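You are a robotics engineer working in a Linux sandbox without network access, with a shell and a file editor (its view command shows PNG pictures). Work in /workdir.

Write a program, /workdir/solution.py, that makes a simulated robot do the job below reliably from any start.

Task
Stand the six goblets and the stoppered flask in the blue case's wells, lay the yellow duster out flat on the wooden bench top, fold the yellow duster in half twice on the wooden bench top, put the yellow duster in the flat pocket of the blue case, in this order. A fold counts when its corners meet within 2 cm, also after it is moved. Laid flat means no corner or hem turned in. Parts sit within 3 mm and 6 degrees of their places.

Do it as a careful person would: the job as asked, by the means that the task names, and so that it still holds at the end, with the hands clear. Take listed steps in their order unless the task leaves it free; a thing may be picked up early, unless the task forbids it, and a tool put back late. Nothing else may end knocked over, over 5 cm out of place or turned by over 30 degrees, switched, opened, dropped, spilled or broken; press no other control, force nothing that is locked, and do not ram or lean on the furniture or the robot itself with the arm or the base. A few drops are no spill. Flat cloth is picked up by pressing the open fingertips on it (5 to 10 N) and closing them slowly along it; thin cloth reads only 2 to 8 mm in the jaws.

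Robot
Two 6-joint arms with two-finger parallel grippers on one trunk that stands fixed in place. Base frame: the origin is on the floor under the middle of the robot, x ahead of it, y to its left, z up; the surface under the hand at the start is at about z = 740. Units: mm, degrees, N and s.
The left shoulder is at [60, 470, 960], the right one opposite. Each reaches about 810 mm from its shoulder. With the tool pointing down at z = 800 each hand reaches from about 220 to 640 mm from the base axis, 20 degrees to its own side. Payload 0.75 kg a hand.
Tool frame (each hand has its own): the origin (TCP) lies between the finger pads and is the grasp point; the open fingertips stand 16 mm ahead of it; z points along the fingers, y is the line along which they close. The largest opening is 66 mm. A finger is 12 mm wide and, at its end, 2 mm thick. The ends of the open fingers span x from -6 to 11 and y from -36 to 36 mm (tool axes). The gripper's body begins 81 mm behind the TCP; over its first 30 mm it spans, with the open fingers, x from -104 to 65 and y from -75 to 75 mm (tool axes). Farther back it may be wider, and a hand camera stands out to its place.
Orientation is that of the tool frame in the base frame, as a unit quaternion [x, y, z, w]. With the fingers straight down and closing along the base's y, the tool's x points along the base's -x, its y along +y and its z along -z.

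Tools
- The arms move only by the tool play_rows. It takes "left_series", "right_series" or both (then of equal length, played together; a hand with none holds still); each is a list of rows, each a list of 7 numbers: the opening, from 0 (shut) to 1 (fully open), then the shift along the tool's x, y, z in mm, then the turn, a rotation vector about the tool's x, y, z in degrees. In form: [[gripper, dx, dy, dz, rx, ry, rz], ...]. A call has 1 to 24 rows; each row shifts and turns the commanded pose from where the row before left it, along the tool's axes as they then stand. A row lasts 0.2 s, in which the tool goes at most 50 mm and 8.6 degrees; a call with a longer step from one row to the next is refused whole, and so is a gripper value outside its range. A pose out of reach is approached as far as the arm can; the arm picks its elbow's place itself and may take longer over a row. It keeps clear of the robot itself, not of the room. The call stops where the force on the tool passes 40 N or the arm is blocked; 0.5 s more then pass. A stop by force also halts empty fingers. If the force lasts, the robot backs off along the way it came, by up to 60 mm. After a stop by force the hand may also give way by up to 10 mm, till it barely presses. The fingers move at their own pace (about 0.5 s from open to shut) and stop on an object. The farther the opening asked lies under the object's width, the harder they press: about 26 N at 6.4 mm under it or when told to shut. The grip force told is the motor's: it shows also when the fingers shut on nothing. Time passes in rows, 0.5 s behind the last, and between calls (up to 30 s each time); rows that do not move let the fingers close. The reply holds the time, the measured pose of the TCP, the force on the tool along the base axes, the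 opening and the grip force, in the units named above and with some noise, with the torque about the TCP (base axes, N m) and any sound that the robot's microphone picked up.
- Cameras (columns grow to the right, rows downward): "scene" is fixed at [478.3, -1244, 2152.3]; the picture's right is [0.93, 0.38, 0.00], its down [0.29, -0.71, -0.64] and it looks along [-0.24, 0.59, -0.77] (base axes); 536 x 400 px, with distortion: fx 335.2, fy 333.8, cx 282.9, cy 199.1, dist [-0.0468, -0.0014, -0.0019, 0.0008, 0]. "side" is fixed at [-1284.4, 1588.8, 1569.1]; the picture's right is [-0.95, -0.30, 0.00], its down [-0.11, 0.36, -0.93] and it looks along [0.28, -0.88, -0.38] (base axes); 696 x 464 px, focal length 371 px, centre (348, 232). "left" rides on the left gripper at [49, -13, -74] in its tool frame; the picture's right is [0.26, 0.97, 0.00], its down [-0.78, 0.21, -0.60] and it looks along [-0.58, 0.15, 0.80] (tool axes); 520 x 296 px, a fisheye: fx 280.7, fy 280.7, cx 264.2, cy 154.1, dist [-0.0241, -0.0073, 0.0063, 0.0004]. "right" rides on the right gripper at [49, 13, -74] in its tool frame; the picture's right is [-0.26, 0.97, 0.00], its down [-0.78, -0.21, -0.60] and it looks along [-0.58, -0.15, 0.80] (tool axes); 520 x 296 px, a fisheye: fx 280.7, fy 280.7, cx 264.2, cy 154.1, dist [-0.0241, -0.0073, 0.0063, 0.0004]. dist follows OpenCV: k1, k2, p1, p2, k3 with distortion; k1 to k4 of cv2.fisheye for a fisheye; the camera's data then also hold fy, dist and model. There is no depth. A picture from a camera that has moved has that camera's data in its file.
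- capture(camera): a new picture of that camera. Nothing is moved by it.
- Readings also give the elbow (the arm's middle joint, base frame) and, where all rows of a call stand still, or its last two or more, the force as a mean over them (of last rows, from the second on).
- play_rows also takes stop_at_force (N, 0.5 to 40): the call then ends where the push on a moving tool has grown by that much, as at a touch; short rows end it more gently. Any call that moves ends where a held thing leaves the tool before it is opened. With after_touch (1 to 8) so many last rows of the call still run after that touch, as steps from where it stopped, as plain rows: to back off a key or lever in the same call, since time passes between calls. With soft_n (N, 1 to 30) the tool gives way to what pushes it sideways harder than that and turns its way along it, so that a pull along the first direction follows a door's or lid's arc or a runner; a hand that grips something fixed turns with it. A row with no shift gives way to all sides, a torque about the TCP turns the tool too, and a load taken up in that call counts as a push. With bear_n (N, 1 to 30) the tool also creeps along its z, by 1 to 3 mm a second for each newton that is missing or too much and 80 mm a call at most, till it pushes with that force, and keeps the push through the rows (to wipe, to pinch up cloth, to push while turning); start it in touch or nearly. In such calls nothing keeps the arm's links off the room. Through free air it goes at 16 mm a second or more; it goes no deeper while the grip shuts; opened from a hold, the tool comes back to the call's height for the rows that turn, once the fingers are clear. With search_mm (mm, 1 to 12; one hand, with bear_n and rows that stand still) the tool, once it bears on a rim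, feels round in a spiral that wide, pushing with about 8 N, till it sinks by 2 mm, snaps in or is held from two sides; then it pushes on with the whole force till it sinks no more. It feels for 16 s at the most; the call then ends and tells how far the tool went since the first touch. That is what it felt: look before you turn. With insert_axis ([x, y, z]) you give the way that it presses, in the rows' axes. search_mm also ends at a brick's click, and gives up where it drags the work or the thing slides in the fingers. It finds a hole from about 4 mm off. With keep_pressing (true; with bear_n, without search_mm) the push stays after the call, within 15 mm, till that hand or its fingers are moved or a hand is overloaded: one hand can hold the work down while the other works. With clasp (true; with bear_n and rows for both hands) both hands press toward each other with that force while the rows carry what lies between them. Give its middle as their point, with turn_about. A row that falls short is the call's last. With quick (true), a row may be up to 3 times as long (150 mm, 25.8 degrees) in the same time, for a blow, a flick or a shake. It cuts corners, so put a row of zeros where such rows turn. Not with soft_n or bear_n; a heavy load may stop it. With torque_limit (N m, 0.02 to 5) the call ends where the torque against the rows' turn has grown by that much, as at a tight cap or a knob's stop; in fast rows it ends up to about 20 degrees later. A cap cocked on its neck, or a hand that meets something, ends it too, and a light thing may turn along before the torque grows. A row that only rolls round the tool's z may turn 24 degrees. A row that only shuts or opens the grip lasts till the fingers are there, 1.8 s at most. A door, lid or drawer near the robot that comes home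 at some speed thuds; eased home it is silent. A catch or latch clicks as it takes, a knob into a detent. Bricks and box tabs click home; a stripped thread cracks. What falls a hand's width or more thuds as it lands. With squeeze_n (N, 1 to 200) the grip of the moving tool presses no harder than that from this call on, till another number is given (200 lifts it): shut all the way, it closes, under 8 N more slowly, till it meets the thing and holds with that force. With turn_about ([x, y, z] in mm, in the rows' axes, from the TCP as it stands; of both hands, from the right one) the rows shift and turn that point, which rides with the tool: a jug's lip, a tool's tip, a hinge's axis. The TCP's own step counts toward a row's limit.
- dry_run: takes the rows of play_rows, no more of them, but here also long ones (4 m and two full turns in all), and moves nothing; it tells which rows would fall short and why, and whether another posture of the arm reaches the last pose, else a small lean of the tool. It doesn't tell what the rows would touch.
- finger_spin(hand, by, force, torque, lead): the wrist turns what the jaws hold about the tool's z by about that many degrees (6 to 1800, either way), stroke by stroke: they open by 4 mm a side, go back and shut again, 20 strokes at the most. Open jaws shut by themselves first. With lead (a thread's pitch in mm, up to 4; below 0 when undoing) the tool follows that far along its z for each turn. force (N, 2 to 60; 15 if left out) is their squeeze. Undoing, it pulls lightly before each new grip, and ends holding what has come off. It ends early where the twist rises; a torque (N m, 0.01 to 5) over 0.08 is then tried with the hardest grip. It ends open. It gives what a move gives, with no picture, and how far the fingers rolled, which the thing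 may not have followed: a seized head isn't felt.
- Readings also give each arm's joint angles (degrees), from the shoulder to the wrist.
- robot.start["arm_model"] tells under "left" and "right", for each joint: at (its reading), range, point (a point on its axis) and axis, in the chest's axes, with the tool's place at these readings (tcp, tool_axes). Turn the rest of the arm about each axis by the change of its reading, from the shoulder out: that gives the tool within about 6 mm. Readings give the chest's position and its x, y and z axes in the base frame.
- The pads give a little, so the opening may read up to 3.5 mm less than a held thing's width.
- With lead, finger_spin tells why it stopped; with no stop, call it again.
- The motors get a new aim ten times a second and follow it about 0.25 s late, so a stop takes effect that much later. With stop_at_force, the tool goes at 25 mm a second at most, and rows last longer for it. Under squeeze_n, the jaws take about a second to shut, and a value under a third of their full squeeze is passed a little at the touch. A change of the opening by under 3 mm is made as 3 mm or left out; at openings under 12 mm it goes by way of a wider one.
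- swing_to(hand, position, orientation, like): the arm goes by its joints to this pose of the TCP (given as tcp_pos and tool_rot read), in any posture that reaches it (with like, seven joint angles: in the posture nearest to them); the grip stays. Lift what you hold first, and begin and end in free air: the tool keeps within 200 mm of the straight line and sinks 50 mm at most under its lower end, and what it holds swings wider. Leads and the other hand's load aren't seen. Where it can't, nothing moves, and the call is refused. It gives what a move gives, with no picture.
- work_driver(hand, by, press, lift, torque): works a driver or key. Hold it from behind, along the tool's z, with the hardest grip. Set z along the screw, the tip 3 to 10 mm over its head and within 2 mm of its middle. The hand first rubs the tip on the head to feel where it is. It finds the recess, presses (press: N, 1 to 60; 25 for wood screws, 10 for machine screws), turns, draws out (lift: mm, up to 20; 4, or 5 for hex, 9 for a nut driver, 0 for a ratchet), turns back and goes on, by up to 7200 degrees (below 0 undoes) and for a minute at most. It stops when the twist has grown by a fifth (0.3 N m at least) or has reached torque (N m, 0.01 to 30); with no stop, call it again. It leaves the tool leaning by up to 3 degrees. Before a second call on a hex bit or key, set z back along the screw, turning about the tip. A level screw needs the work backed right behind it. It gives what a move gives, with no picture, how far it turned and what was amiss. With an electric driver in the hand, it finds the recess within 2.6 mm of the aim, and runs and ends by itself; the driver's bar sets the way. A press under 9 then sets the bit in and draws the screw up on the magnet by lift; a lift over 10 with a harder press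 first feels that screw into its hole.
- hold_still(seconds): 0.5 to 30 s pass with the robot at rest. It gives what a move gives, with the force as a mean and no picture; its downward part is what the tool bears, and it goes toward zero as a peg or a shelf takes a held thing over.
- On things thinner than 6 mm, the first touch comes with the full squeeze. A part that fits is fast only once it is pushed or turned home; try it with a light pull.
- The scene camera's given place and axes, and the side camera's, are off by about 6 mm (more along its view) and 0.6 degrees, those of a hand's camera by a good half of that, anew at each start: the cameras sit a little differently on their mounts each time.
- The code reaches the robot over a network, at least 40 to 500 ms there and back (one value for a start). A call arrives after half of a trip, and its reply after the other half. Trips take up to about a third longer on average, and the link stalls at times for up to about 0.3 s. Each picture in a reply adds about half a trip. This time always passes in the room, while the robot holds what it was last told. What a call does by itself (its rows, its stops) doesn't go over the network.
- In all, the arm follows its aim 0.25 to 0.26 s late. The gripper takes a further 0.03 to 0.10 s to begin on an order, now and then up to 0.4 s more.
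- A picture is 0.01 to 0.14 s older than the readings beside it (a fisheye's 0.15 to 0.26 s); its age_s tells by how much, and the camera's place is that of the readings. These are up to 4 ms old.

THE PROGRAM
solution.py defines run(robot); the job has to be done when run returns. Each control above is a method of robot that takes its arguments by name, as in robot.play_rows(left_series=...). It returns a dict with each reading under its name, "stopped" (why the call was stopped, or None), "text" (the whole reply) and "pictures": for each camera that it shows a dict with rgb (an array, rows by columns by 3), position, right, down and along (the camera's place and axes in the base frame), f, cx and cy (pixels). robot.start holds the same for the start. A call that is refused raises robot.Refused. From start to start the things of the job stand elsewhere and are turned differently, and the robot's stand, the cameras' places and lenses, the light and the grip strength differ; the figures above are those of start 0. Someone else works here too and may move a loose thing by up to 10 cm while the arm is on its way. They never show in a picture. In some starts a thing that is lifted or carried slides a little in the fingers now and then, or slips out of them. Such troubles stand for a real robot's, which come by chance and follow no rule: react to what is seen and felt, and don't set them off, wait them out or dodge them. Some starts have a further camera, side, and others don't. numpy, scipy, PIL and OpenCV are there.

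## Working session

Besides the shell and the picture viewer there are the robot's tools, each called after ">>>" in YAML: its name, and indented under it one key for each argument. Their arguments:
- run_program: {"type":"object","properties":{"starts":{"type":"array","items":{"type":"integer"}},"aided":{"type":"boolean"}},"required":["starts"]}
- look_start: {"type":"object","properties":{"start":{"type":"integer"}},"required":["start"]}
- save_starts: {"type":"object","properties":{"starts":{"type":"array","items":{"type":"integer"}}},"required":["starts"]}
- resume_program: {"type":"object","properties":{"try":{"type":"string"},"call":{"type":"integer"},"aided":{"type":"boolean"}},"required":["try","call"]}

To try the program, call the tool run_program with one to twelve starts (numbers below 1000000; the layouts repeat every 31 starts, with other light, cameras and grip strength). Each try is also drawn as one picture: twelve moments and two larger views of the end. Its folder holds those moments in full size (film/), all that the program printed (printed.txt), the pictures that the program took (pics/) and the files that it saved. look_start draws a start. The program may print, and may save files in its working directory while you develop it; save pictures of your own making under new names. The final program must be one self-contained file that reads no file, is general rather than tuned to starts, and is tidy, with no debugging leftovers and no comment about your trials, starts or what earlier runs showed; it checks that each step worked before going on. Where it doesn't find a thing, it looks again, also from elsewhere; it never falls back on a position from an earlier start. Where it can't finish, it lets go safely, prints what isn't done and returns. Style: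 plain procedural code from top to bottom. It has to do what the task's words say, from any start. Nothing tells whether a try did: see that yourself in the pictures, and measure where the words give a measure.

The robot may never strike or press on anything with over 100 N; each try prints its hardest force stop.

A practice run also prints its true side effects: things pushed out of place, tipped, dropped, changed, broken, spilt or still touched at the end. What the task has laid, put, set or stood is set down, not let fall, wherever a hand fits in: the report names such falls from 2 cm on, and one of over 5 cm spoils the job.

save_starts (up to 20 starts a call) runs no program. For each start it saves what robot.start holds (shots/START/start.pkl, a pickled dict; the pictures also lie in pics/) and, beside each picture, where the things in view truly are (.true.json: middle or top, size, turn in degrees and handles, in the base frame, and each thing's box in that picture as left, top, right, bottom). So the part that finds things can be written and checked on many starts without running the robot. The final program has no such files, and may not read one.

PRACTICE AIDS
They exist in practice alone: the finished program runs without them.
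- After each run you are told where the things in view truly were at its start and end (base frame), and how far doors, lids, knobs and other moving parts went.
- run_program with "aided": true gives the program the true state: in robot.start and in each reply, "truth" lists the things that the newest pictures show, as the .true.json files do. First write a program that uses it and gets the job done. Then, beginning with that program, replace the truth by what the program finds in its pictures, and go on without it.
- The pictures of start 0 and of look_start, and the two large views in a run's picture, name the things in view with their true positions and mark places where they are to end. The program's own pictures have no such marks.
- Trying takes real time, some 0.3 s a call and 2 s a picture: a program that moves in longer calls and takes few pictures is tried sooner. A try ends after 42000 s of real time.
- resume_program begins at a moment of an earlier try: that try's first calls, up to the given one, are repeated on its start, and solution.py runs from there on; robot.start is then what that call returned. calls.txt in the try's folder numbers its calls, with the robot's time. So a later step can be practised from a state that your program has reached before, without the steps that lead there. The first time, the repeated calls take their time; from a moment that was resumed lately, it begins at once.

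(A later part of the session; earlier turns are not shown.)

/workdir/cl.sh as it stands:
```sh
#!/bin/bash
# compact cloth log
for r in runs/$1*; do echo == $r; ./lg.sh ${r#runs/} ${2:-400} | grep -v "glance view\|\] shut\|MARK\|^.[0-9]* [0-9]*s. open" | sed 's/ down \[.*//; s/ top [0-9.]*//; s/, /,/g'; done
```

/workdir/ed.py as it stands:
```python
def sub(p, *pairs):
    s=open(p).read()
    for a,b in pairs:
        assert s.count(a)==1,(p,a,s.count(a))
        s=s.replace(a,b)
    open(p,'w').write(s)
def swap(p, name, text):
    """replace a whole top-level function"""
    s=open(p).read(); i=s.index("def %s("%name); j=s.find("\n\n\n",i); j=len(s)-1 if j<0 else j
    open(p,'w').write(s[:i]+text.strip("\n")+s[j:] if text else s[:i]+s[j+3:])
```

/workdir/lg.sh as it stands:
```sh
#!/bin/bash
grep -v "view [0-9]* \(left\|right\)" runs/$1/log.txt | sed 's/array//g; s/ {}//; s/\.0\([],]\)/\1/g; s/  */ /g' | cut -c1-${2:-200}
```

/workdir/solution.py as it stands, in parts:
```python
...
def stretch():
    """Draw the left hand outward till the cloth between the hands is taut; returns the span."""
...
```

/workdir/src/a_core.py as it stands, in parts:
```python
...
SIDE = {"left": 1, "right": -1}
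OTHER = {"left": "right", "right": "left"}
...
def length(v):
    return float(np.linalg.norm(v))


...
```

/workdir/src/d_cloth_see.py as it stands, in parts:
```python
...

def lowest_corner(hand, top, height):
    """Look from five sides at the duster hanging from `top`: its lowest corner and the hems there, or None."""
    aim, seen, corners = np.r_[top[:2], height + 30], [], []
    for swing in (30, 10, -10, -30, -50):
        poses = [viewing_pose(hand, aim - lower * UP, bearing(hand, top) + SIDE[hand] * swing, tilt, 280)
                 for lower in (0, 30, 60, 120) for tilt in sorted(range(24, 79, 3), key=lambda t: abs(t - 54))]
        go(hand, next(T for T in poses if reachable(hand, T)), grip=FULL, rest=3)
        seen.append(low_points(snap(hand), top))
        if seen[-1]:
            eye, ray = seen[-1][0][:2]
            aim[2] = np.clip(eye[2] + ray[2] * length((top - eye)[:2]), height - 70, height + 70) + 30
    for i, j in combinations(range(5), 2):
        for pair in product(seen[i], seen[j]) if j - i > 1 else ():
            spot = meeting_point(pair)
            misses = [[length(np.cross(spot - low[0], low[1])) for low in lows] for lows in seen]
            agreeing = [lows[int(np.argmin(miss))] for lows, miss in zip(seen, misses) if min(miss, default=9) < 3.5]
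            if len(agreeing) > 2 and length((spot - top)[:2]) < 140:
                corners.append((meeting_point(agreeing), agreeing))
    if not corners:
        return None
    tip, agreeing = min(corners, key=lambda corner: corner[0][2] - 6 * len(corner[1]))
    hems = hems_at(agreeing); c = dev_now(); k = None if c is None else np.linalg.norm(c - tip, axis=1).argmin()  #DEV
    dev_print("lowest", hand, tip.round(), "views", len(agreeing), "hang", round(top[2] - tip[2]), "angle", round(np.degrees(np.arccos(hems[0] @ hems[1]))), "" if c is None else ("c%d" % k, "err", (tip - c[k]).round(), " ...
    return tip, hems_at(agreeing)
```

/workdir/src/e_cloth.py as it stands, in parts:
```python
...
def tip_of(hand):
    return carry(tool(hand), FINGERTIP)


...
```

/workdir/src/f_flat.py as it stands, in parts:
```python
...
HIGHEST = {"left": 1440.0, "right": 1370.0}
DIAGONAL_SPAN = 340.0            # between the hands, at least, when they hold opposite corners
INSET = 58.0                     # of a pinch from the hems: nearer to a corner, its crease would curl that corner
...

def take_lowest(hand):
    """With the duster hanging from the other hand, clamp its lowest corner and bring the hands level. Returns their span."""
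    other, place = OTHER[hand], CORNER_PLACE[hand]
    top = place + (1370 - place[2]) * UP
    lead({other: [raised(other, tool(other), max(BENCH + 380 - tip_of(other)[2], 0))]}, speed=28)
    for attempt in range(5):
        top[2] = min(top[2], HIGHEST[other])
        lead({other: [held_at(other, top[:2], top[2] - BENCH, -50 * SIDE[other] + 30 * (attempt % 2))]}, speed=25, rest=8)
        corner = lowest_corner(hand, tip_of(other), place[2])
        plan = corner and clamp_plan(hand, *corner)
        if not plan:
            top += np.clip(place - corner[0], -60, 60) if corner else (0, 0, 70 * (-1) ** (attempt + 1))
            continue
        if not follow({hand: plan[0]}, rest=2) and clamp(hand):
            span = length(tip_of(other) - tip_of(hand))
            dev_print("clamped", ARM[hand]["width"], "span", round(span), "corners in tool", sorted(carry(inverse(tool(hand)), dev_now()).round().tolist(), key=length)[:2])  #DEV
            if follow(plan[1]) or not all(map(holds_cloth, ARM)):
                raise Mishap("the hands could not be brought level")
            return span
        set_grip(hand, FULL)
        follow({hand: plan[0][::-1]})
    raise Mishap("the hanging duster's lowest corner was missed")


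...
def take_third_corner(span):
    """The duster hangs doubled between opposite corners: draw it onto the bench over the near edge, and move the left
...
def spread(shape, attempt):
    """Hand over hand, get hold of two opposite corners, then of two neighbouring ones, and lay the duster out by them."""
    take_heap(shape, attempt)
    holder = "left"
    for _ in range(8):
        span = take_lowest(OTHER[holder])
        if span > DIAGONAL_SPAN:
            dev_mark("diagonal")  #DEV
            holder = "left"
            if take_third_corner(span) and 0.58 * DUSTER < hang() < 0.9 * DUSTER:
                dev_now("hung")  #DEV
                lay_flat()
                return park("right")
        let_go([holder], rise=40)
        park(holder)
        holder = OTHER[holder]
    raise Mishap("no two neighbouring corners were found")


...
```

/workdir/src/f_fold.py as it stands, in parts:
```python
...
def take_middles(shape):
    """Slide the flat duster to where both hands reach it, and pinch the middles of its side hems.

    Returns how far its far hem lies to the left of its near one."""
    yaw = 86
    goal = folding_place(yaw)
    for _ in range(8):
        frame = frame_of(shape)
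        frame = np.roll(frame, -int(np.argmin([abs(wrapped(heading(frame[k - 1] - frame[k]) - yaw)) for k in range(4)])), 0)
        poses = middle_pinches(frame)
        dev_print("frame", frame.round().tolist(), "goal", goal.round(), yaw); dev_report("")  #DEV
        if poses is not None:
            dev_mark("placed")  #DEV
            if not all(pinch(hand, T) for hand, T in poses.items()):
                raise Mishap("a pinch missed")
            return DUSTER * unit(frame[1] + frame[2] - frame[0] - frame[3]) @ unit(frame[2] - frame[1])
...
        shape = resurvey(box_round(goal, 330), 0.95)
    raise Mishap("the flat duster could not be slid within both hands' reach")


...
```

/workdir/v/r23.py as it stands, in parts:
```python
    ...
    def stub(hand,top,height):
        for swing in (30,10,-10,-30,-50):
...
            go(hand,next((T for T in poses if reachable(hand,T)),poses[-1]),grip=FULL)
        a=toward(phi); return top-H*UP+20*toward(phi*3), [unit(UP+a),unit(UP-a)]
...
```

```bash
cd /workdir
python3 - <<'E'
from ed import *
sub('src/f_flat.py',
 ('DIAGONAL_SPAN = 340.0            # between the hands, at least, when they hold opposite corners',
  'DIAGONAL_SPAN = 268.0            # between the hands, at least, when they hold opposite corners'),
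 ('def take_lowest(hand):\n    """With the duster hanging from the other hand, clamp its lowest corner and bring the hands level. Returns their span."""',
  'def take_lowest(hand, by_corner):\n    """With the duster hanging from the other hand, clamp its lowest corner and bring the hands level. Returns their span."""'),
 ('corner = lowest_corner(hand, tip_of(other), place[2])',
  'corner = lowest_corner(hand, tip_of(other), place[2], 295 if by_corner and attempt < 3 else 60)'),
 ('(0, 0, 70 * (-1) ** (attempt + 1))', '(0, 0, 40 * (-1) ** attempt)'),
 ('-50 * SIDE[other] + 30 * (attempt % 2))', '-50 * SIDE[other] + (0, 30, -30)[attempt % 3])'),
 ('for _ in range(8):\n        span = take_lowest(OTHER[holder])\n        if span > DIAGONAL_SPAN:',
  'for count in range(8):\n        span = take_lowest(OTHER[holder], count > 0)\n        if count > 0 and span > DIAGONAL_SPAN:'))
sub('src/d_cloth_see.py',
 ('def lowest_corner(hand, top, height):\n    """Look from five sides at the duster hanging from `top`: its lowest corner and the hems there, or None."""',
  'def lowest_corner(hand, top, height, drop):\n    """Look from five sides at the duster hanging from `top`: its lowest corner, at least `drop` lower, and the hems there."""'),
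 ('if len(agreeing) > 2 and length((spot - top)[:2]) < 140:', 'if len(agreeing) > 2 and length((spot - top)[:2]) < 140 and top[2] - spot[2] > drop:'))
E
cat src/f_fold.py src/f_pack.py src/t_cloth.py; cat v/r23.py; ls runs/060_start3/*.pkl
```

```text
# ---------------------------------------------------------------- folding

# As LAYING, for cloth that hangs doubled.
HALF_LAYING = np.array([(0, 138), (24, 114), (60, 86), (104, 48), (130, 18), (144, 8)])
OVERHANG = 25.0                  # of the duster over the bench's end, for a clamp on both its faces


def resurvey(points, share):
    """Map the duster again; it has to cover about this share of its full size."""
    shape = survey(points)
    if shape is None or not 0.86 * share < shape["area"] / DUSTER ** 2 < 1.17 * share:
        raise Mishap("the duster does not lie as it should")
    return shape


def lengthwise(frame):
    """The heading of the frame's near and far sides."""
    return heading(frame[3] + frame[2] - frame[0] - frame[1])


def middle_pinches(frame):
    """Pinches for both hands at the middles of the side hems, with their pleats in line; None if out of reach."""
    right, left = ((near + far) / 2 if min(frame[:, 0]) > BENCH_EDGE - 5 else far + DUSTER / 2 * unit(near - far)
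                   for near, far in (frame[[0, 1]], frame[[3, 2]]))
    across = unit(left - right)
    for off, inset in product((0, -5, 5, -10, 10), (14, 22, 30, 9)):
        poses = {"left": pinch_pose("left", left - 14 * across, heading(-across)),
                 "right": pinch_pose("right", right + inset * across, heading(across) + off)}
        if all(T is not None for T in poses.values()):
            return poses
    return None


def folding_place(yaw):
    """Where the flat duster's middle is to lie for the right hand to reach the middle of its right hem."""
    y = board_side() + 56
    for x in range(395, 295, -5):
        if pinch_pose("right", (x + 18, y), yaw) is not None:
            return np.array([x, y]) + 122 * toward(yaw)[:2]
    raise GiveUp("the right hand cannot reach the bench beside the case")


def take_middles(shape):
    """Slide the flat duster to where both hands reach it, and pinch the middles of its side hems.

    Returns how far its far hem lies to the left of its near one."""
    yaw = 86
    goal = folding_place(yaw)
    for _ in range(8):
        frame = frame_of(shape)
        frame = np.roll(frame, -int(np.argmin([abs(wrapped(heading(frame[k - 1] - frame[k]) - yaw)) for k in range(4)])), 0)
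        poses = middle_pinches(frame)
        dev_print("frame", frame.round().tolist(), "goal", goal.round(), yaw); dev_report("")  #DEV
        if poses is not None:
            dev_mark("placed")  #DEV
            if not all(pinch(hand, T) for hand, T in poses.items()):
                raise Mishap("a pinch missed")
            return DUSTER * unit(frame[1] + frame[2] - frame[0] - frame[3]) @ unit(frame[2] - frame[1])
        slide(shape, goal - frame.mean(0), yaw - lengthwise(frame))
        shape = resurvey(box_round(goal, 330), 0.95)
    raise Mishap("the flat duster could not be slid within both hands' reach")


def first_fold(shape):
    """Lift the duster by its middle line till both halves hang together, and lay them down."""
    skew = take_middles(shape)
    lead({hand: [raised(hand, tool(hand), 150)] for hand in ARM}, speed=14)
    span, drift = length(tip_of("left") - tip_of("right")), np.clip(4 * skew, 0, 36)
    sweep([(436, 170, drift)], span - 5)
    span = stretch() - 10
    dev_print("skew", round(skew, 1), "drift", round(drift)); dev_now("hanging"); dev_mark("fold1up")  #DEV
    # Drawn down a little sideways, the upper half comes to lie that way on the lower one.
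    sweep([(436 - ahead, height, drift * (1 - ahead / HALF_LAYING[-1, 0])) for ahead, height in HALF_LAYING], span, speed=14)
    let_go(list(ARM))
    park("right")
    strip = resurvey(box_round((360, board_side() + 180), 300), 0.5)
    dev_folded("FOLD1", strip); dev_mark("fold1")  #DEV
    return strip


def bench_end():
    """How far to the left the bench reaches: there the colour of its wood ends."""
    for y in (520, 620, 420) if "bench end" not in WORLD else ():
        go("left", overhead(box_round((420, y), 300), 90), grip=FULL, rest=2)
        view = snap("left")
        r, _, b = np.moveaxis(view["image"] + 8, -1, 0)
        warmth = np.where(ARM["left"]["fingers"] | grown(yellowness(view) > 0.6, 3), np.nan, np.log(r / b))
        warmth = sample(warmth.astype(np.float32), project(view, level_grid(280, 520, y - 150, y + 250, BENCH, 1.0)), np.nan)
        steps = np.ma.masked_invalid(cv2.blur(warmth[:, :-8] - warmth[:, 8:], (5, 1)))
        step = np.where(steps.count(0) > 60, np.ma.median(steps, 0).filled(0), 0)
        dev_print("bench end", y - 146 + step.argmax(), step.max(), view["T"][:3, 3].round(), "board says", carry(WORLD["board"], [-45, 727, 0])[1])  #DEV
        if step.max() > 0.1 and steps.count(0)[max(step.argmax() - 6, 0):step.argmax() + 7].min() > 60:
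            WORLD["bench end"] = y - 146.0 + step.argmax()
            break
    if "bench end" not in WORLD:
        raise GiveUp("the bench's left end was not found")
    return WORLD["bench end"]


def sloping(spot, height, lean, yaw=0.0):
    """The left hand's pose with its fingers leaning to the left (or right) and closing in that plane."""
    R = turn(2, yaw) @ turn(0, lean) @ aimed(0)
    return pose(np.array([spot[0], spot[1], BENCH + height]) - R @ FINGERTIP, R)


def slide_to_end(shape, share):
    """Draw the folded duster along the bench till its left side sticks out over the bench's end."""
    size = min(sides_of(frame_of(shape))[[1, 3]].mean(), DUSTER if share > 0.3 else DUSTER / 2 + 8)
    for _ in range(8):
        frame = frame_of(shape)
        along = toward(lengthwise(frame))[:2]
        if frame[:, 1].max() > bench_end():      # what droops looks shorter than it is
            frame[2:] += (size - (frame[2:].mean(0) - frame[:2].mean(0)) @ along) * along
        end = frame[2:].mean(0)
        shift, swivel = np.array([np.clip(end[0], 345, 395), bench_end() + OVERHANG]) - end, 90 - lengthwise(frame)
        dev_print("to end", shift.round(), round(swivel), "size", round(size))  #DEV
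        if -5 < shift[1] < 5 and abs(swivel) < 5 and abs(shift[0]) < 15:
            return frame
        if shift[1] > 150:
            shift = shift * min(1, 170 / length(shift), (shift[1] - 40) / shift[1])
        arm = -58 * along if shift[1] > 0 else -(size - 40) * along
        drag(end + arm, shift + turn(2, swivel)[:2, :2] @ arm - arm, swivel, across=True)
        shape = resurvey(frame + shift, share)
    raise Mishap("the folded duster could not be slid to the bench's end")


def clamp_end(shape, share, inset):
    """Slide the folded duster to the bench's end, and clamp what sticks out `inset` from its far corner."""
    for _ in range(3):
        frame = slide_to_end(shape, share)
        dev_folded("at end", shape, frame); WORLD["frame"] = frame; dev_mark("atend%d" % round(1 / share))  #DEV
        yaw = lengthwise(frame) - 90
        spot = frame[2] + inset * unit(frame[3] - frame[2])
        poses = [sloping(spot + (bench_end() + 2 - spot[1]) * toward(yaw + 90)[:2], 2, -lean, yaw) for lean in range(56, 30, -4)]
        T = next((T for T in poses if reachable("left", shifted(T, -60 * T[:3, 2]))), poses[-1])
        before = shifted(T, -50 * T[:3, 2])
        go("left", shifted(before, 70 * UP), grip=FULL)
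        trace("left", line(tool("left"), before) + line(before, T, 12), rest=2)
        if clamp("left"):
            dev_print("clamp tip", tip_of("left").round(1), ARM["left"]["width"], ARM["left"]["force"], stance(T).round()); dev_now("clamped")  #DEV
            return frame, stance(T)[4]
        unclamp()
        shape = resurvey(frame, share)
    raise Mishap("the clamp at the bench's end missed")


def unclamp():
    set_grip("left", 16)
    T = tool("left")
    trace("left", line(T, shifted(T, -45 * T[:3, 2]), 9))
    lead({"left": [raised("left", tool("left"), 60)]})


def second_fold(strip):
    """Clamp one end of the strip and carry it over to the other end."""
    frame, lean = clamp_end(strip, 0.5, 52)
    yaw, tip = lengthwise(frame) - 90, tip_of("left")[:2]
    way = -toward(yaw + 90)[:2]
    reach = (frame[1:3].mean(0) - tip) @ way - 3.5
    lead({"left": [sloping(tip + reach * (1 - np.cos(a)) * way, 4 + 4 * a / np.pi + 0.88 * reach * np.sin(a) ** 1.4,
                           (50 + lean) * a / np.pi - lean, yaw) for a in np.linspace(0, np.pi, 29)[1:]]}, speed=30, rest=1)
    unclamp()
    square = resurvey(box_round(frame.mean(0) + 70 * way, 190), 0.25)
    dev_folded("FOLD2", square); dev_mark("fold2")  #DEV
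    return square


# ---------------------------------------------------------------- into the pocket

POCKET_MIDDLE = np.array([-60.5, 0.0, POCKET])       # in the case's frame
POCKET_SIZE = np.array([181.0, 192.0])

# As LAYING, for the duster folded twice and clamped beside its corners.
SQUARE_LAYING = np.array([(0, 122), (16, 102), (48, 72), (84, 42), (106, 18), (116, 8)])


def turn_square(square):
    """Turn the folded duster by a quarter, pressing near its corners, so that its hems face the bench's end."""
    frame = frame_of(square)
    spot = frame[1] + 58 * unit(frame.mean(0) - frame[1])
    goal = np.array([405, min(spot[1] + 170, bench_end() - 55)])
    if not drag(spot, goal - spot, 180 - lengthwise(frame), opening=44, across=True):
        raise Mishap("the folded duster is out of reach")
    square = resurvey(box_round(goal - 30, 190), 0.25)
    dev_folded("turned", square)  #DEV
    return square


def over_pocket(x, y, height):
    """The left hand's pose over a place in the pocket, leaning as far as the reach needs."""
    spot = carry(WORLD["case"], POCKET_MIDDLE + (x, y, 0))
    for lean in range(20, 80, 2):
        T = sloping(spot, POCKET - BENCH + height, -lean, heading(WORLD["case"][:3, 0]))
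        if reachable("left", shifted(T, 10 * toward(bearing("left", spot)))):
            return T
    return None


def carry_to_pocket(square):
    """Clamp all layers beside their corners, and draw the square down into the pocket from the right to the left."""
    clamp_end(turn_square(square), 0.25, 38)
    tip = tip_of("left")[:2]
    lead({"left": [sloping(tip - (0, back), height, lean) for back, height, lean in ((10, 60, -30), (50, 150, -20), (110, 210, -20))]}, speed=14)
    lead({"left": [over_pocket(0, -55, 190)]}, speed=22, rest=5)
    lead({"left": [over_pocket(0.3 * ahead - 4, ahead - 66, height) for ahead, height in SQUARE_LAYING]}, speed=12, rest=1)
    unclamp()


def in_pocket():
    """Look whether the duster lies wholly in the pocket, and set it straight there."""
    for _ in range(3):
        middle = carry(WORLD["case"], POCKET_MIDDLE)
        go("left", overhead(box_round(middle, 200), 135), grip=FULL, rest=2)
        view = snap("left")
        follow_case(view, 4)
        shape = shape_from(bench_map(view, POCKET + 4))
        dev_shape(shape, None, "glance"); dev_folded("PACKED", shape); dev_mark("packed")  #DEV
        if shape is None or shape["area"] < 0.2 * DUSTER ** 2:
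            return False
        frame, square = frame_of(shape), heading(WORLD["case"][:3, 1])
        places = carry(inverse(WORLD["case"]), np.c_[shape["outline"], shape["outline"][:, 0] * 0]) - POCKET_MIDDLE
        room = (POCKET_SIZE / 2 - np.abs(places[:, :2])).min()
        swivel = wrapped(4 * (square - lengthwise(frame))) / 4
        dev_print("room", round(room), "off", (frame.mean(0) - middle[:2]).round(), "turned", round(-swivel))  #DEV
        if room > 3 and abs(swivel) < 12:
            return True
        drag(frame.mean(0), middle[:2] - frame.mean(0), swivel, opening=44, across=True, floor=POCKET + 4)
    return room > -3


def see_to_duster():
    """Lay the duster out, fold it twice and put it in the pocket; after a mishap, begin again."""
    WORLD["rods"] = [(carry(WORLD["case"], (x, y, POCKET)), carry(WORLD["case"], (x, y, 885 if radius > 20 else 830)), radius + 3)
                     for x, y, radius in WELLS]
    for attempt in range(14):
        try:
            shape = iron(find_duster())
            if shape is None:
                continue
            if not lies_flat(shape, min(2.0 * attempt, 7)):
                dev_print("SPREAD"); dev_budget()  #DEV
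                spread(shape, attempt)
                continue
            dev_report("FLAT"); dev_mark("flat")  #DEV
            carry_to_pocket(second_fold(first_fold(shape)))
            if in_pocket():
                return
        except Mishap as mishap:
            dev_print("MISHAP", mishap); dev_now("mishap")  #DEV
            put_duster_down()
    raise GiveUp("the duster is not folded and in the pocket")

def main(robot):
    dev_begin(robot)
    DEV["budget"] = 3
    park("right")
    see_to_duster()
    dev_print("CLOTH DONE")
from fake import *
import sys
for run in ('059_start3','059_start13'):
  f=fake(run); print(run,'bs',round(board_side()))
  for k,(hang,phi) in enumerate(((200,0),(250,45),(300,90),(362,135))):
    def stub(hand,top,height):
        for swing in (30,10,-10,-30,-50):
            poses=[viewing_pose(hand,np.r_[top[:2],max(top[2]-H,height-70)+30],bearing(hand,top)+SIDE[hand]*swing,tilt,280) for tilt in sorted(range(24,79,3),key=lambda t:abs(t-54))]
            go(hand,next((T for T in poses if reachable(hand,T)),poses[-1]),grip=FULL)
        a=toward(phi); return top-H*UP+20*toward(phi*3), [unit(UP+a),unit(UP-a)]
    S.lowest_corner=stub
    put('left',pinch_pose('left',(480,330),0)); put('right',pose([300,-430,1010],aimed(0)),66)
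    DEV['lines'].clear(); t0=time.time()
    H=hang; attempt('R takes %d'%hang,lambda: take_lowest('right'))
    attempt(' let go',lambda:(let_go(['left'],40),park('left')))
    H=362; attempt(' L takes',lambda: take_lowest('left'))
    print('   ',[l[l.index(']')+2:] for l in DEV['lines'] if 'clamp ' in l],round(time.time()-t0))
    if k==0:
        S.glance=lambda *a,**k: (go('left',overhead(a[0],45),grip=66),None)[1]; S.shape_from=lambda f:None; S.dev_shape=lambda *a:None
        attempt(' drape',lambda: take_third_corner(362))
        T=pinch_pose('left',(345,board_side()+240),-60); print('   apart',hands_apart('left',T),tip_of('right').round())
        attempt(' pinch',lambda: pinch('left',T)); attempt(' hang',S.hang); attempt(' lay',lay_flat)
    elif k==1: attempt(' put down',put_duster_down)
    elif k==2: ARM['left']['grip']=66; attempt(' put down R',put_duster_down)
runs/060_start3/log.pkl
runs/060_start3/mark_cal.pkl
```

```bash
cd /workdir && python3 - <<'E'
from ed import *
sub('src/f_flat.py',
 ('if take_third_corner(span) and', 'if take_third_corner(stretch()) and'))
sub('src/t_cloth.py', ('DEV["budget"] = 3','DEV["budget"] = 2'))
sub('src/f_flat.py', ('for count in range(8):', 'for count in range(6):'))
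sub('v/r23.py', ('def stub(hand,top,height):','def stub(hand,top,height,drop):'), ("take_lowest('right')","take_lowest('right',0)"), ("take_lowest('left')","take_lowest('left',1)"),('H=362','H=325'),('take_third_corner(362)','take_third_corner(322)'),('((200,0),(250,45),(300,90),(362,135))','((200,0),)'))
E
./build.sh t_cloth && python3 names.py solution.py && cd v && timeout 500 python3 r23.py
```

```text
unused: ['gripper_body', 'look', 'on_level', 'stand_set']
twice: set()
059_start3 bs 88
R takes 200 ok least 51 apart 114 rows 153
 let go ok least 343 apart 104 rows 12
 L takes ok least 93 apart 149 rows 130
    ['clamp right [ 400.   80. 1198.  108.  150.   69.] normal off 28', 'clamp left [ 400.   70. 1073. -110.  130.  -61.] normal off 46'] 0
 drape ok least 41 apart 103 rows 83
   apart 70.64966928330678 [400. 133. 800.]
 pinch ok least 90 apart 49 rows 34
 hang ok least 55 apart 42 rows 51
 lay ok least 10 apart 29 rows 92
059_start13 bs -10
R takes 200 ok least 54 apart 79 rows 153
 let go ok least 343 apart 64 rows 14
 L takes ok least 93 apart 143 rows 130
    ['clamp right [ 400.   80. 1198.  108.  150.   69.] normal off 28', 'clamp left [ 400.   70. 1073. -110.  130.  -61.] normal off 46'] 0
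 drape ok least 40 apart 79 rows 82
   apart 71.63827811482314 [400.  35. 800.]
 pinch ok least 90 apart 46 rows 33
 hang ok least 55 apart 42 rows 51
 lay ok least 10 apart 29 rows 90
```

>>> run_program:
  starts: [3,13]
  aided: true

```text
start 3: the program ran to its end; ended at 606 s after 248 calls; force stops 0; side effects: none; picture: runs/061_start3/film.png
truly, at the start (base frame, mm): small goblet middle [522.0, -309.0, 782.0], turned 81.0 degrees; small goblet middle [310.0, -241.0, 782.0], turned -147.0 degrees; small goblet middle [375.0, -161.0, 782.0], turned -26.0 degrees; small goblet middle [423.0, -244.0, 782.0], turned -159.0 degrees; small goblet middle [484.0, -172.0, 782.0], turned -30.0 degrees; small goblet middle [450.0, -302.0, 782.0], turned -76.0 degrees; engraved flask middle [555.0, -175.0, 805.0], turned -90.0 degrees; flask stopper middle [511.0, -257.0, 771.0], turned 36.0 degrees; yellow duster middle [518.0, 335.0, 757.0], its own corners [[425.0, 293.0, 741.0], [437.0, 372.0, 741.0], [604.0, 340.0, 741.0], [515.0, 242.0, 741.0]], 29% lying open; wooden bench top top [630.0, 110.0, 740.0], turned 90.0 degrees; flat pocket of the blue case top [384.0, -17.0, 756.0], turned 90.0 degrees; goblet set board middle [445.0, -110.0, 753.0], turned -90.0 degrees; blue presentation case middle [445.0, -17.0, 767.0], turned -90.0 degrees
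truly, at the end (base frame, mm): small goblet middle [522.0, -309.0, 782.0], turned 81.0 degrees; small goblet middle [310.0, -241.0, 782.0], turned -147.0 degrees; small goblet middle [375.0, -161.0, 782.0], turned -26.0 degrees; small goblet middle [423.0, -244.0, 782.0], turned -159.0 degrees; small goblet middle [484.0, -172.0, 782.0], turned -30.0 degrees; small goblet middle [450.0, -302.0, 782.0], turned -76.0 degrees; engraved flask middle [555.0, -175.0, 805.0], turned -90.0 degrees; yellow duster middle [290.0, 284.0, 745.0], its own corners [[234.0, 114.0, 764.0], [223.0, 356.0, 730.0], [458.0, 381.0, 741.0], [230.0, 326.0, 740.0]], 42% lying open; wooden bench top top [630.0, 110.0, 740.0], turned 90.0 degrees; flat pocket of the blue case top [384.0, -17.0, 756.0], turned 90.0 degrees; goblet set board middle [445.0, -110.0, 753.0], turned -90.0 degrees
truly, parts that move: brown carton left bottom flap turns from 90 (shut) to 0 (open) degrees: 0 at the start, 0 to 0 on the way, 0 at the end; brown carton front bottom flap turns from 90 (shut) to 0 (open) degrees: 0 at the start, 0 to 0 on the way, 0 at the end
                       ^^^^^^^^^^^^^^^^^^^^^^^^^^
<run_path>.GiveUp: dev budget

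start 13: the program ran to its end; ended at 733 s after 343 calls; force stops 0; side effects: none; picture: runs/061_start13/film.png
truly, at the start (base frame, mm): small goblet middle [320.0, -275.0, 782.0], turned -90.0 degrees; small goblet middle [332.0, -334.0, 782.0], turned 93.0 degrees; small goblet middle [374.0, -265.0, 782.0], turned 101.0 degrees; small goblet middle [420.0, -341.0, 782.0], turned -163.0 degrees; small goblet middle [504.0, -295.0, 782.0], turned 19.0 degrees; small goblet middle [504.0, -361.0, 782.0], turned 126.0 degrees; engraved flask middle [586.0, -266.0, 805.0], turned 74.0 degrees; flask stopper middle [386.0, -401.0, 771.0], turned -123.0 degrees; yellow duster middle [555.0, 274.0, 757.0], its own corners [[447.0, 268.0, 741.0], [501.0, 313.0, 769.0], [649.0, 287.0, 741.0], [554.0, 190.0, 741.0]], 25% lying open; wooden bench top top [630.0, 10.0, 740.0], turned 90.0 degrees; flat pocket of the blue case top [385.0, -117.0, 756.0], turned 90.0 degrees; goblet set board middle [445.0, -210.0, 753.0], turned -90.0 degrees; blue presentation case middle [445.0, -117.0, 767.0], turned -90.0 degrees
truly, at the end (base frame, mm): small goblet middle [320.0, -275.0, 782.0], turned -90.0 degrees; small goblet middle [332.0, -334.0, 782.0], turned 93.0 degrees; small goblet middle [374.0, -265.0, 782.0], turned 101.0 degrees; small goblet middle [420.0, -341.0, 782.0], turned -163.0 degrees; small goblet middle [504.0, -295.0, 782.0], turned 19.0 degrees; small goblet middle [504.0, -361.0, 782.0], turned 126.0 degrees; engraved flask middle [586.0, -266.0, 805.0], turned 74.0 degrees; flask stopper middle [386.0, -401.0, 771.0], turned -123.0 degrees; yellow duster middle [382.0, -113.0, 760.0], its own corners [[444.0,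 -53.0, 761.0], [446.0, -43.0, 761.0], [445.0, -45.0, 759.0], [442.0, -45.0, 758.0]], 26% lying open; wooden bench top top [630.0, 10.0, 740.0], turned 90.0 degrees; flat pocket of the blue case top [384.0, -117.0, 756.0], turned 90.0 degrees; blue presentation case middle [445.0, -117.0, 767.0], turned -90.0 degrees; goblet set board middle [445.0, -210.0, 753.0], turned -90.0 degrees
```

```bash
cd /workdir && ./cl.sh 061 | cut -c1-230
```

```text
== runs/061_start13
[30 41s] map view 11 n 1 area 19335.0 open 0.25
[30 41s] flat? 19335 sides [167. 127. 110. 199.] dents [20.8 2.4 24.8 14. ] hollow 16.8 doubt 0
[30 41s] SPREAD
[34 51s] pinch left [530. 267. 744.] yaw 3 tilt 0
[37 62s] width 1.7
[50 83s] lowest right [ 413. 58. 1166.] views 3 hang 207 angle 90 ('c1','err',([2.,1.,1.]),'others',([ -1.,27.,106.,107.]))
[50 83s] clamp right [ 407. 60. 1193. 106. 150. -24.] normal off 11
[54 95s] clamped 1.7 span 177 corners in tool [[21,2,-15],[67,-2,40]]
[71 123s] lowest left [ 374. 31. 1073.] views 4 hang 300 angle 94 ('c3','err',([ 2.,32.,-6.]),'others',([ 6.,57.,123.,288.]))
[71 123s] clamp left [ 388. 22. 1095. -94. 140. -4.] normal off 52
[75 135s] clamped 2.0 span 277 corners in tool [[30,1,25],[-103,-35,-35]]
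[78 146s] stretch [ 6.8 31.2 -1.7] span 292 [(2,([ 7.2,-5. ,5.8])),(1.4,([ -7.2,-10.6,-6.5]))]
[79 150s] stretch [ 4.2 26. 0.5] span 318 [(2,([10.5,-6.5,8.4])),(1.4,([-5.7,-8.3,-4.8]))]
[80 154s] stretch [ 2. 10.5 -0.2] span 327 [(2,([10. ,-5.9,7.5])),(1.4,([ -8. ,-10.7,-7.6]))]
[85 163s] draped open 0.35 corners [[328,188,748],[403,11,811],[326,233,744],[498,365,779]] sides [203,245,220,247,45,368]
[89 171s] apex [305. 221.] -66 slack 5.1
[93 179s] pinch left [381. 191. 744.] yaw -66 tilt 0
[96 189s] width 2.3
[98 197s] stretch [ 3.1 26.7 -4.2] span 168 [(2.3,([ 7. ,-7.5,4.1])),(1.4,([ -8.3,-11.8,-6. ]))]
[99 201s] stretch [-0.1 18.8 0.4] span 185 [(2.3,([ 9.9,-10.5,5.5])),(1.4,([-6.7,-9.1,-4.6]))]
[102 203s] hung open 0.17 corners [[320,253,1063],[331,18,1078],[305,249,1075],[350,288,883]] sides [236,233,201,186,20,334]
[114 231s] map view 24 n 2 area 32561.0 open 0.4
[114 231s] flat? 32561 sides [233. 271. 233. 272.] dents [ 9.7 176.9 4.1 6. ] hollow 116.0 doubt 0
[114 231s] SPREAD
[118 238s] pinch left [256. 70. 744.] yaw -18 tilt 0
[121 249s] width 1.7
[134 270s] lowest right [ 374. 117. 1103.] views 4 hang 272 angle 69 ('c3','err',([-1.,1.,0.]),'others',([ -0.,74.,115.,264.]))
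[134 270s] clamp right [ 375. 112. 1131. 112. 140. 87.] normal off 55
[138 281s] clamped 1.7 span 253 corners in tool [[6,-0,-6],[35,49,42]]
[155 309s] lowest left [ 390. 35. 1021.] views 5 hang 348 angle 88 ('c1','err',([1.,5.,3.]),'others',([ -3.,99.,142.,347.]))
[155 309s] clamp left [ 388. 42. 1048. -113. 130. 3.] normal off 37
[159 320s] clamped 1.7 span 315 corners in tool [[41,-7,3],[-78,23,14]]
[162 331s] stretch [ 6.4 21.9 -1.7] span 324 [(1.7,([ 5.5,-3.5,4. ])),(1.7,([ -7. ,-10.3,-6.3]))]
[167 340s] draped open 0.5 corners [[282,243,741],[515,335,802],[350,235,741],[398,23,814]] sides [258,202,230,260,68,333]
[171 348s] apex [273. 239.] -63 slack 1.2
[174 354s] pinch left [351. 213. 744.] yaw -62 tilt 0
[177 360s] width 1.7
[179 368s] stretch [ 2.8 26.5 -2.6] span 199 [(1.7,([ 6.8,-6.7,3.6])),(1.7,([ -8. ,-11.8,-5.9]))]
[180 371s] stretch [-0.8 8.9 -0.1] span 206 [(1.7,([ 9.7,-10.2,5.2])),(1.7,([-6.6,-8.7,-4.3]))]
[183 373s] hung open 0.16 corners [[324,286,1034],[339,280,867],[338,96,821],[339,29,1084]] sides [168,190,271,262,286,332]
[195 401s] map view 37 n 2 area 65662.0 open 0.86
[195 401s] flat? 65662 sides [272. 267. 268. 265.] dents [ 8.4 3.4 31. 46.5] hollow 36.4 doubt 0
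[195 401s] lack 62 at [-165. 107.]
[198 411s] drag [423. 161.] [149. -19.] 0 miss [-1.7 -2.1 -2.6 0. -0.1 -0.3] [-18.4 11.4 6.4]
[203 420s] map view 38 n 1 area 74597.0 open 0.96
[203 420s] ironed open 0.96 corners [[313,253,741],[553,258,741],[635,49,741],[366,-8,741]] sides [240,225,275,267,382,325]
[203 420s] flat? 74597 sides [280. 269. 273. 275.] dents [ 0.6 5.2 34.1 5.3] hollow 23.7 doubt 0
[203 420s] lack 38 at [107. 165.]
[207 433s] drag [521. 246.] [48. 91.] 0 miss [ 1.5 -4.6 -3.9 -0.5 -0.4 -0.1] [-13.9 1.7 7. ]
[212 444s] map view 39 n 1 area 74665.0 open 0.96
[212 444s] ironed open 0.96 corners [[362,344,741],[604,334,741],[668,119,741],[400,80,741]] sides [242,225,271,267,381,325]
[212 444s] flat? 74665 sides [272. 276. 275. 277.] dents [ 2.8 3. 38.2 6. ] hollow 26.6 doubt 0
[212 444s] lack 40 at [116. 159.]
[216 457s] drag [437. 151.] [-67. -72.] 0 miss [ 6. 1.1 -3.7 -0.1 -0.3 0.3] [-6.2 9.2 6.2]
[217 458s] then [ 4.3 -7.2 -2.6 -1.6 -1.1 0.5] [ 9.5 -11.5 -4.3]
[222 469s] map view 40 n 1 area 76483.0 open 0.99
[222 469s] ironed open 0.99 corners [[293,272,741],[557,333,741],[614,69,741],[347,7,741]] sides [271,270,274,271,381,387]
[222 469s] flat? 76483 sides [280. 272. 275. 276.] dents [3.3 3.9 5. 4.3] hollow 2.9 doubt 0
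[222 469s] flat? 76483 sides [280. 272. 275. 276.] dents [3.3 3.9 5. 4.3] hollow 2.9 doubt 0
[222 469s] FLAT open 0.99 corners [[293,272,741],[557,333,741],[614,69,741],[347,7,741]] sides [271,270,274,271,381,387]
[223 470s] frame [[342,2],[614,71],[556,336],[287,273]] goal [404. 168.] 86
[226 481s] drag [369. 97.] [-63. 22.] -16 miss [15.3 -6.7 -3.4 -2.5 -2.3 -0.3] [ 6.4 -7.1 8.4]
[227 482s] then [ 5.6 -6.8 -2.9 -3.4 -3. -0.1] [ 7. -8.2 -1.1]
[231 490s] map view 41 n 1 area 76908.0 open 0.98
[231 490s] frame [[275,18],[554,42],[541,314],[264,297]] goal [404. 168.] 86
[235 498s] pinch left [403. 291. 744.] yaw -88 tilt 0
[238 505s] width 1.7
[242 513s] pinch right [414. 44. 744.] yaw -268 tilt 16
[245 518s] width 1.7
[248 526s] stretch [ 1.9 18.2 -5.3] span 257 [(1.7,([ 7. ,-4.5,-0.1])),(1.7,([15.6,19.6,0.5]))]
[250 528s] skew 6.7 drift 27
[251 528s] hanging open 0.09 corners [[439,328,790],[439,323,791],[446,58,791],[428,65,791]] sides [5,265,19,263,270,258]
[259 548s] map view 42 n 1 area 40683.0 open 0.51
[259 548s] FOLD1 area 40683 sides [143,282,144,280] dents [1,4,8,1] open 0.51 corners [[409,312,741],[420,308,741],[417,33,742],[415,38,741]] APART [5,12]
[262 552s] bench end 605 0.29256344 [ 404. 526. 1319.] board says 610.0031489855548
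[262 552s] to end [ 0. 321.] 0 size 278
[266 568s] drag [350. 251.] [ 0. 170.] 0 miss [ 7.8 -5.4 -3.4 -0.4 -1.7 0.4] [ 8.2 -5.1 8.2]
[267 569s] then [ 7.1 1. -2.7 -0.6 -3. -0.6] [ 5.6 -3.1 3.6]
[272 578s] map view 44 n 2 area 40393.0 open 0.51
[272 578s] to end [ 0. 154.] 1 size 278
[275 590s] drag [354. 418.] [ 1. 114.] 1 miss [ 1.8 0.3 -4.1 -0.2 -0.4 -0. ] [-7. -1.4 4.2]
[280 599s] map view 45 n 1 area 40500.0 open 0.51
[280 599s] to end [ 0. 57.] 3 size 278
[283 606s] drag [354. 515.] [ 3. 57.] 3 miss [ 2.9 -1.5 -4.7 -0.3 -0.2 -0. ] [-7.1 -4.1 6.6]
[289 613s] map view 47 n 2 area 39532.0 open 0.5
[289 613s] to end [0. 4.] 2 size 278
[289 613s] at end area 40683 sides [141,274,142,282] dents [40,42,313,322] open 0.50 corners [[423,628,736],[435,624,736],[425,350,742],[424,355,741]] APART [5,13]
[293 623s] clamp tip [383.8 605.3 741.6] 2.0 [1.9 2.7 4.7] [382. 607. 742. -92. 56. -90.]
[294 623s] clamped open 0.5 corners [[423,626,747],[434,626,743],[426,351,742],[424,355,741]] sides [12,275,5,271,275,271]
[301 638s] map view 48 n 1 area 20767.0 open 0.26
[301 638s] FOLD2 area 20767 sides [148,146,141,138] dents [1,6,4,3] open 0.26 corners [[418,348,744],[429,348,743],[426,349,742],[424,354,741]] APART [3,5,8,8,9,11]
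[305 649s] drag [390. 383.] [ 15. 167.] 93 miss [ 3.4 -2.2 -2.5 -0.2 -0. -0.2] [-8.2 -3.8 6.6]
[309 656s] map view 49 n 1 area 20335.0 open 0.26
[309 656s] turned area 20335 sides [138,144,145,140] dents [5,1,5,3] open 0.26 corners [[446,576,744],[448,586,743],[446,583,742],[442,581,741]] APART [4,5,7,7,8,10]
[309 656s] to end [ 0. 43.] 2 size 142
[312 664s] drag [374. 529.] [ 2. 43.] 2 miss [ 2.5 -0.4 -3.2 0. -0.5 -0.7] [-7.3 -4.2 6.6]
[318 672s] map view 51 n 2 area 20539.0 open 0.25
[318 672s] to end [0. 6.] -1 size 142
[321 678s] drag [374. 566.] [-1. 6.] -1 miss [ 1. -1.8 -2.8 -0.3 -0. -0.2] [-7.2 -3.2 5.5]
[327 686s] map view 53 n 2 area 20523.0 open 0.26
[327 686s] to end [0. 2.] -1 size 142
[327 686s] at end area 20335 sides [140,143,146,141] dents [7,6,46,38] open 0.26 corners [[449,621,744],[450,631,742],[449,628,739],[444,626,738]] APART [4,5,9,9,9,10]
[331 700s] clamp tip [411.9 605.9 738.8] 6.7 [2.7 3.7 4.3] [411. 607. 742. -89. 56. -90.]
[332 700s] clamped open 0.26 corners [[449,621,748],[449,630,750],[450,627,747],[444,625,744]] sides [9,4,7,8,6,9]
[342 731s] case 54 fits 239 moved [-2.1 -2.3 0. ] camera [ 0. 0.1 -0.6 -0.1 0.1 0. ]
[342 731s] PACKED area 19438 sides [138,137,139,140] dents [4,1,3,4] open 0.26 corners [[446,-53,761],[448,-43,761],[447,-45,759],[444,-45,758]] APART [3,3,5,8,9,10]
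[343 732s] room 15 off [-7. -0.] turned 1
[343 732s] CLOTH DONE
[343 732s] real time 2311
== runs/061_start3
[32 53s] map view 12 n 1 area 22016.0 open 0.29
[32 53s] flat? 22016 sides [138. 169. 204. 160.] dents [ 6.8 18. 24.9 69.5] hollow 52.0 doubt 0
[32 53s] SPREAD
[36 64s] pinch left [489. 314. 744.] yaw 20 tilt 0
[39 76s] width 3.1
[52 101s] lowest right [ 422. 83. 1205.] views 4 hang 166 angle 68 ('c2','err',([3.,2.,5.]),'others',([ -5.,93.,95.,106.]))
[52 101s] clamp right [ 424. 79. 1232. 97. 150. 79.] normal off 44
[56 114s] clamped 1.7 span 147 corners in tool [[8,-3,-13],[-5,80,50]]
[73 147s] lowest left [ 352. 89. 1017.] views 5 hang 351 angle 90 ('c0','err',([ 1.,-2.,1.]),'others',([ -1.,116.,127.,348.]))
[73 147s] clamp left [ 352. 89. 1045. -113. 120. -32.] normal off 42
[77 160s] clamped 1.7 span 321 corners in tool [[32,2,5],[-63,-44,44]]
[80 172s] stretch [ 3.5 30.3 1.1] span 337 [(1.7,([-4.9,-0.2,-4.8])),(1.7,([0.6,0.8,2.2]))]
[81 176s] stretch [ 2. 15.7 0.5] span 352 [(1.7,([-5.7,-1.4,-5. ])),(1.7,([-0.7,-0.8,0.7]))]
[86 186s] draped open 0.37 corners [[510,478,792],[354,311,741],[392,115,818],[303,324,744]] sides [234,214,239,263,383,52]
[90 196s] apex [294. 322.] -60 slack 1.1
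[93 204s] pinch left [374. 301. 744.] yaw -60 tilt 0
[96 216s] width 1.7
[98 224s] stretch [ 3. 28.2 -0. ] span 185 [(1.7,([ 6. ,-4.1,2.9])),(1.7,([ 7.5,13.3,1.3]))]
[99 228s] stretch [ 0.4 14.6 0.1] span 200 [(1.7,([ 8.7,-5.5,4.5])),(1.7,([ 7.2,12.2,1.1]))]
[102 231s] hung open 0.12 corners [[362,400,887],[345,146,892],[333,119,1092],[348,374,1040]] sides [254,202,261,156,349,272]
[113 261s] map view 25 n 2 area 56947.0 open 0.73
[113 261s] flat? 56947 sides [232. 301. 239. 267.] dents [10.4 24.6 10.5 28.9] hollow 33.0 doubt 0
[113 261s] lack 75 at [-157. 118.]
[116 272s] drag [397. 261.] [150. -11.] 0 miss [ 2.6 -4.9 -5.6 -0.1 -0.8 -0.2] [-13.7 5. 8.5]
[117 274s] then [ 7.5 -1. -5.1 -0.6 -1.7 0.1] [15.7 -7.4 -3.3]
[122 283s] map view 26 n 1 area 69594.0 open 0.9
[122 283s] ironed open 0.9 corners [[586,399,741],[568,128,741],[312,131,747],[368,354,741]] sides [271,256,229,223,383,302]
[122 283s] flat? 69594 sides [258. 273. 277. 250.] dents [ 3.4 5.1 11.5 33.7] hollow 24.8 doubt 0
[122 283s] lack 42 at [-141. 137.]
[125 295s] drag [526. 248.] [ 85. -19.] 0 miss [ 0.8 -0.8 -5.4 -0.1 -0.4 -0.1] [-18.7 7.9 6.6]
[129 304s] map view 27 n 1 area 70534.0 open 0.92
[129 304s] ironed open 0.92 corners [[673,378,741],[652,107,741],[390,117,743],[454,340,741]] sides [272,262,232,223,385,306]
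[129 304s] flat? 70534 sides [263. 273. 275. 257.] dents [ 3.4 6.7 9.6 33.4] hollow 24.9 doubt 0
[129 304s] lack 41 at [-139. 139.]
[132 315s] drag [449. 325.] [-83. 80.] 0 miss [10.3 -4.8 -4.6 -0.9 -2.1 0.8] [ 8.9 -3.7 8.5]
[133 317s] then [ 7.4 -1.6 -4.1 -1.3 -3.3 0.4] [ 7.1 -3.5 7.4]
[137 325s] map view 28 n 1 area 72906.0 open 0.93
[137 325s] ironed open 0.93 corners [[605,440,741],[578,172,741],[314,187,742],[387,410,741]] sides [270,264,234,219,385,305]
[137 325s] flat? 72906 sides [267. 274. 276. 270.] dents [ 0.5 4.2 6.5 38.2] hollow 26.6 doubt 0
[137 325s] lack 42 at [-132. 146.]
[140 336s] drag [538. 242.] [ 75. -76.] 0 miss [ 1.1 2.4 -4.8 -0.3 -0.1 0.4] [-16. 8.1 7.7]
[144 344s] map view 29 n 1 area 72400.0 open 0.95
[144 344s] ironed open 0.95 corners [[683,369,741],[652,98,741],[385,123,743],[462,347,741]] sides [272,268,237,222,386,313]
[144 344s] flat? 72400 sides [264. 276. 276. 267.] dents [ 1.9 7.3 8.9 35.5] hollow 26.0 doubt 0
[144 344s] lack 41 at [-129. 148.]
[147 355s] drag [455. 328.] [-76. 85.] 0 miss [ 9.4 -5. -4.8 -0.6 -2.2 0.8] [ 8.3 -3.8 7.8]
[148 357s] then [ 7. -1.5 -4.2 -1.1 -3.3 0.3] [ 6.1 -3.1 8.6]
[152 365s] map view 30 n 1 area 73277.0 open 0.94
[152 365s] ironed open 0.94 corners [[621,432,741],[573,166,741],[310,204,742],[401,420,741]] sides [271,265,235,220,386,306]
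[152 365s] flat? 73277 sides [269. 274. 277. 271.] dents [ 0.5 3.8 6. 38.7] hollow 26.9 doubt 0
[152 365s] lack 42 at [-118. 157.]
[155 376s] drag [537. 239.] [ 59. -71.] 0 miss [ 3.5 2.2 -5.2 -0.1 -0. 0.4] [-18.1 9.9 6.2]
[159 384s] map view 31 n 1 area 72515.0 open 0.95
[159 384s] ironed open 0.95 corners [[687,364,741],[631,97,741],[368,148,743],[465,364,741]] sides [272,268,237,222,385,314]
[159 384s] flat? 72515 sides [265. 274. 277. 267.] dents [ 3. 5.5 8.3 36.2] hollow 26.2 doubt 0
[159 384s] lack 40 at [-113. 161.]
[162 395s] drag [457. 345.] [-66. 91.] 0 miss [ 9.9 -6.3 -4.5 -0.6 -2.4 0.9] [ 8.7 -4.2 8.9]
[163 397s] then [ 7.7 -2.3 -3.7 -1.1 -3.8 0.4] [ 7.7 -3.5 7.7]
[167 404s] map view 32 n 1 area 73221.0 open 0.94
[167 404s] ironed open 0.94 corners [[634,424,741],[551,166,741],[296,241,742],[415,439,741]] sides [271,266,232,219,385,305]
[167 404s] flat? 73221 sides [270. 273. 277. 271.] dents [ 0.4 5. 5.9 38.5] hollow 26.9 doubt 0
[167 404s] flat? 73221 sides [270. 273. 277. 271.] dents [ 0.4 5. 5.9 38.5] hollow 26.9 doubt 0
[167 404s] SPREAD
[172 418s] pinch left [367. 285. 744.] yaw -106 tilt 0
[175 426s] width 1.7
[188 450s] lowest right [ 450. 60. 1089.] views 3 hang 278 angle 89 ('c0','err',([2.,5.,3.]),'others',([ -3.,85.,86.,249.]))
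[188 450s] clamp right [ 442. 68. 1115. 94. 130. 122.] normal off 1
[192 463s] clamped 1.7 span 266 corners in tool [[-3,-2,-9],[56,31,52]]
[209 496s] lowest left [ 376. 142. 1017.] views 5 hang 349 angle 53 ('c2','err',([-0.,-1.,4.]),'others',([ -4.,89.,124.,354.]))
[209 496s] clamp left [ 368. 142. 1043. -106. 120. -22.] normal off 51
[213 514s] clamped 2.1 span 325 corners in tool [[26,12,-1],[-18,33,111]]
[216 526s] stretch [ 2.7 22.9 0.4] span 334 [(2.1,([-1.9,-1.3,-1.7])),(1.5,([1.1,1.9,4.1]))]
[221 536s] draped open 0.35 corners [[395,121,813],[324,322,742],[500,468,802],[305,312,741]] sides [225,236,257,223,363,22]
[225 546s] apex [297. 306.] -57 slack 1.0
[228 554s] pinch left [377. 289. 744.] yaw -57 tilt 0
[231 560s] width 2.3
[233 568s] stretch [ 3. 27.8 -1.5] span 176 [(2.3,([ 5.6,-3.8,2.2])),(1.5,([ 9.3,15.7,2.4]))]
[234 573s] stretch [-0.6 12.4 -0. ] span 188 [(2.3,([ 8.7,-6.1,4.2])),(1.5,([ 9.9,16.8,3.3]))]
[237 575s] hung open 0.15 corners [[336,124,1089],[321,359,1050],[374,374,867],[317,351,1017]] sides [239,191,162,239,336,34]
[248 605s] map view 45 n 2 area 31868.0 open 0.42
[248 605s] flat? 31868 sides [158. 359. 162. 359.] dents [110.2 0.8 2.4 106.6] hollow 78.9 doubt 0
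[248 605s] SPREAD
[248 605s] File "solution.py",line 2594,in run | File "solution.py",line 2660,in main | File "solution.py",line 1757,in see_to_duster | File "solution.py",line 2647,in dev_budget | <run_path>.GiveUp: dev budget
[248 605s] real time 2002
```

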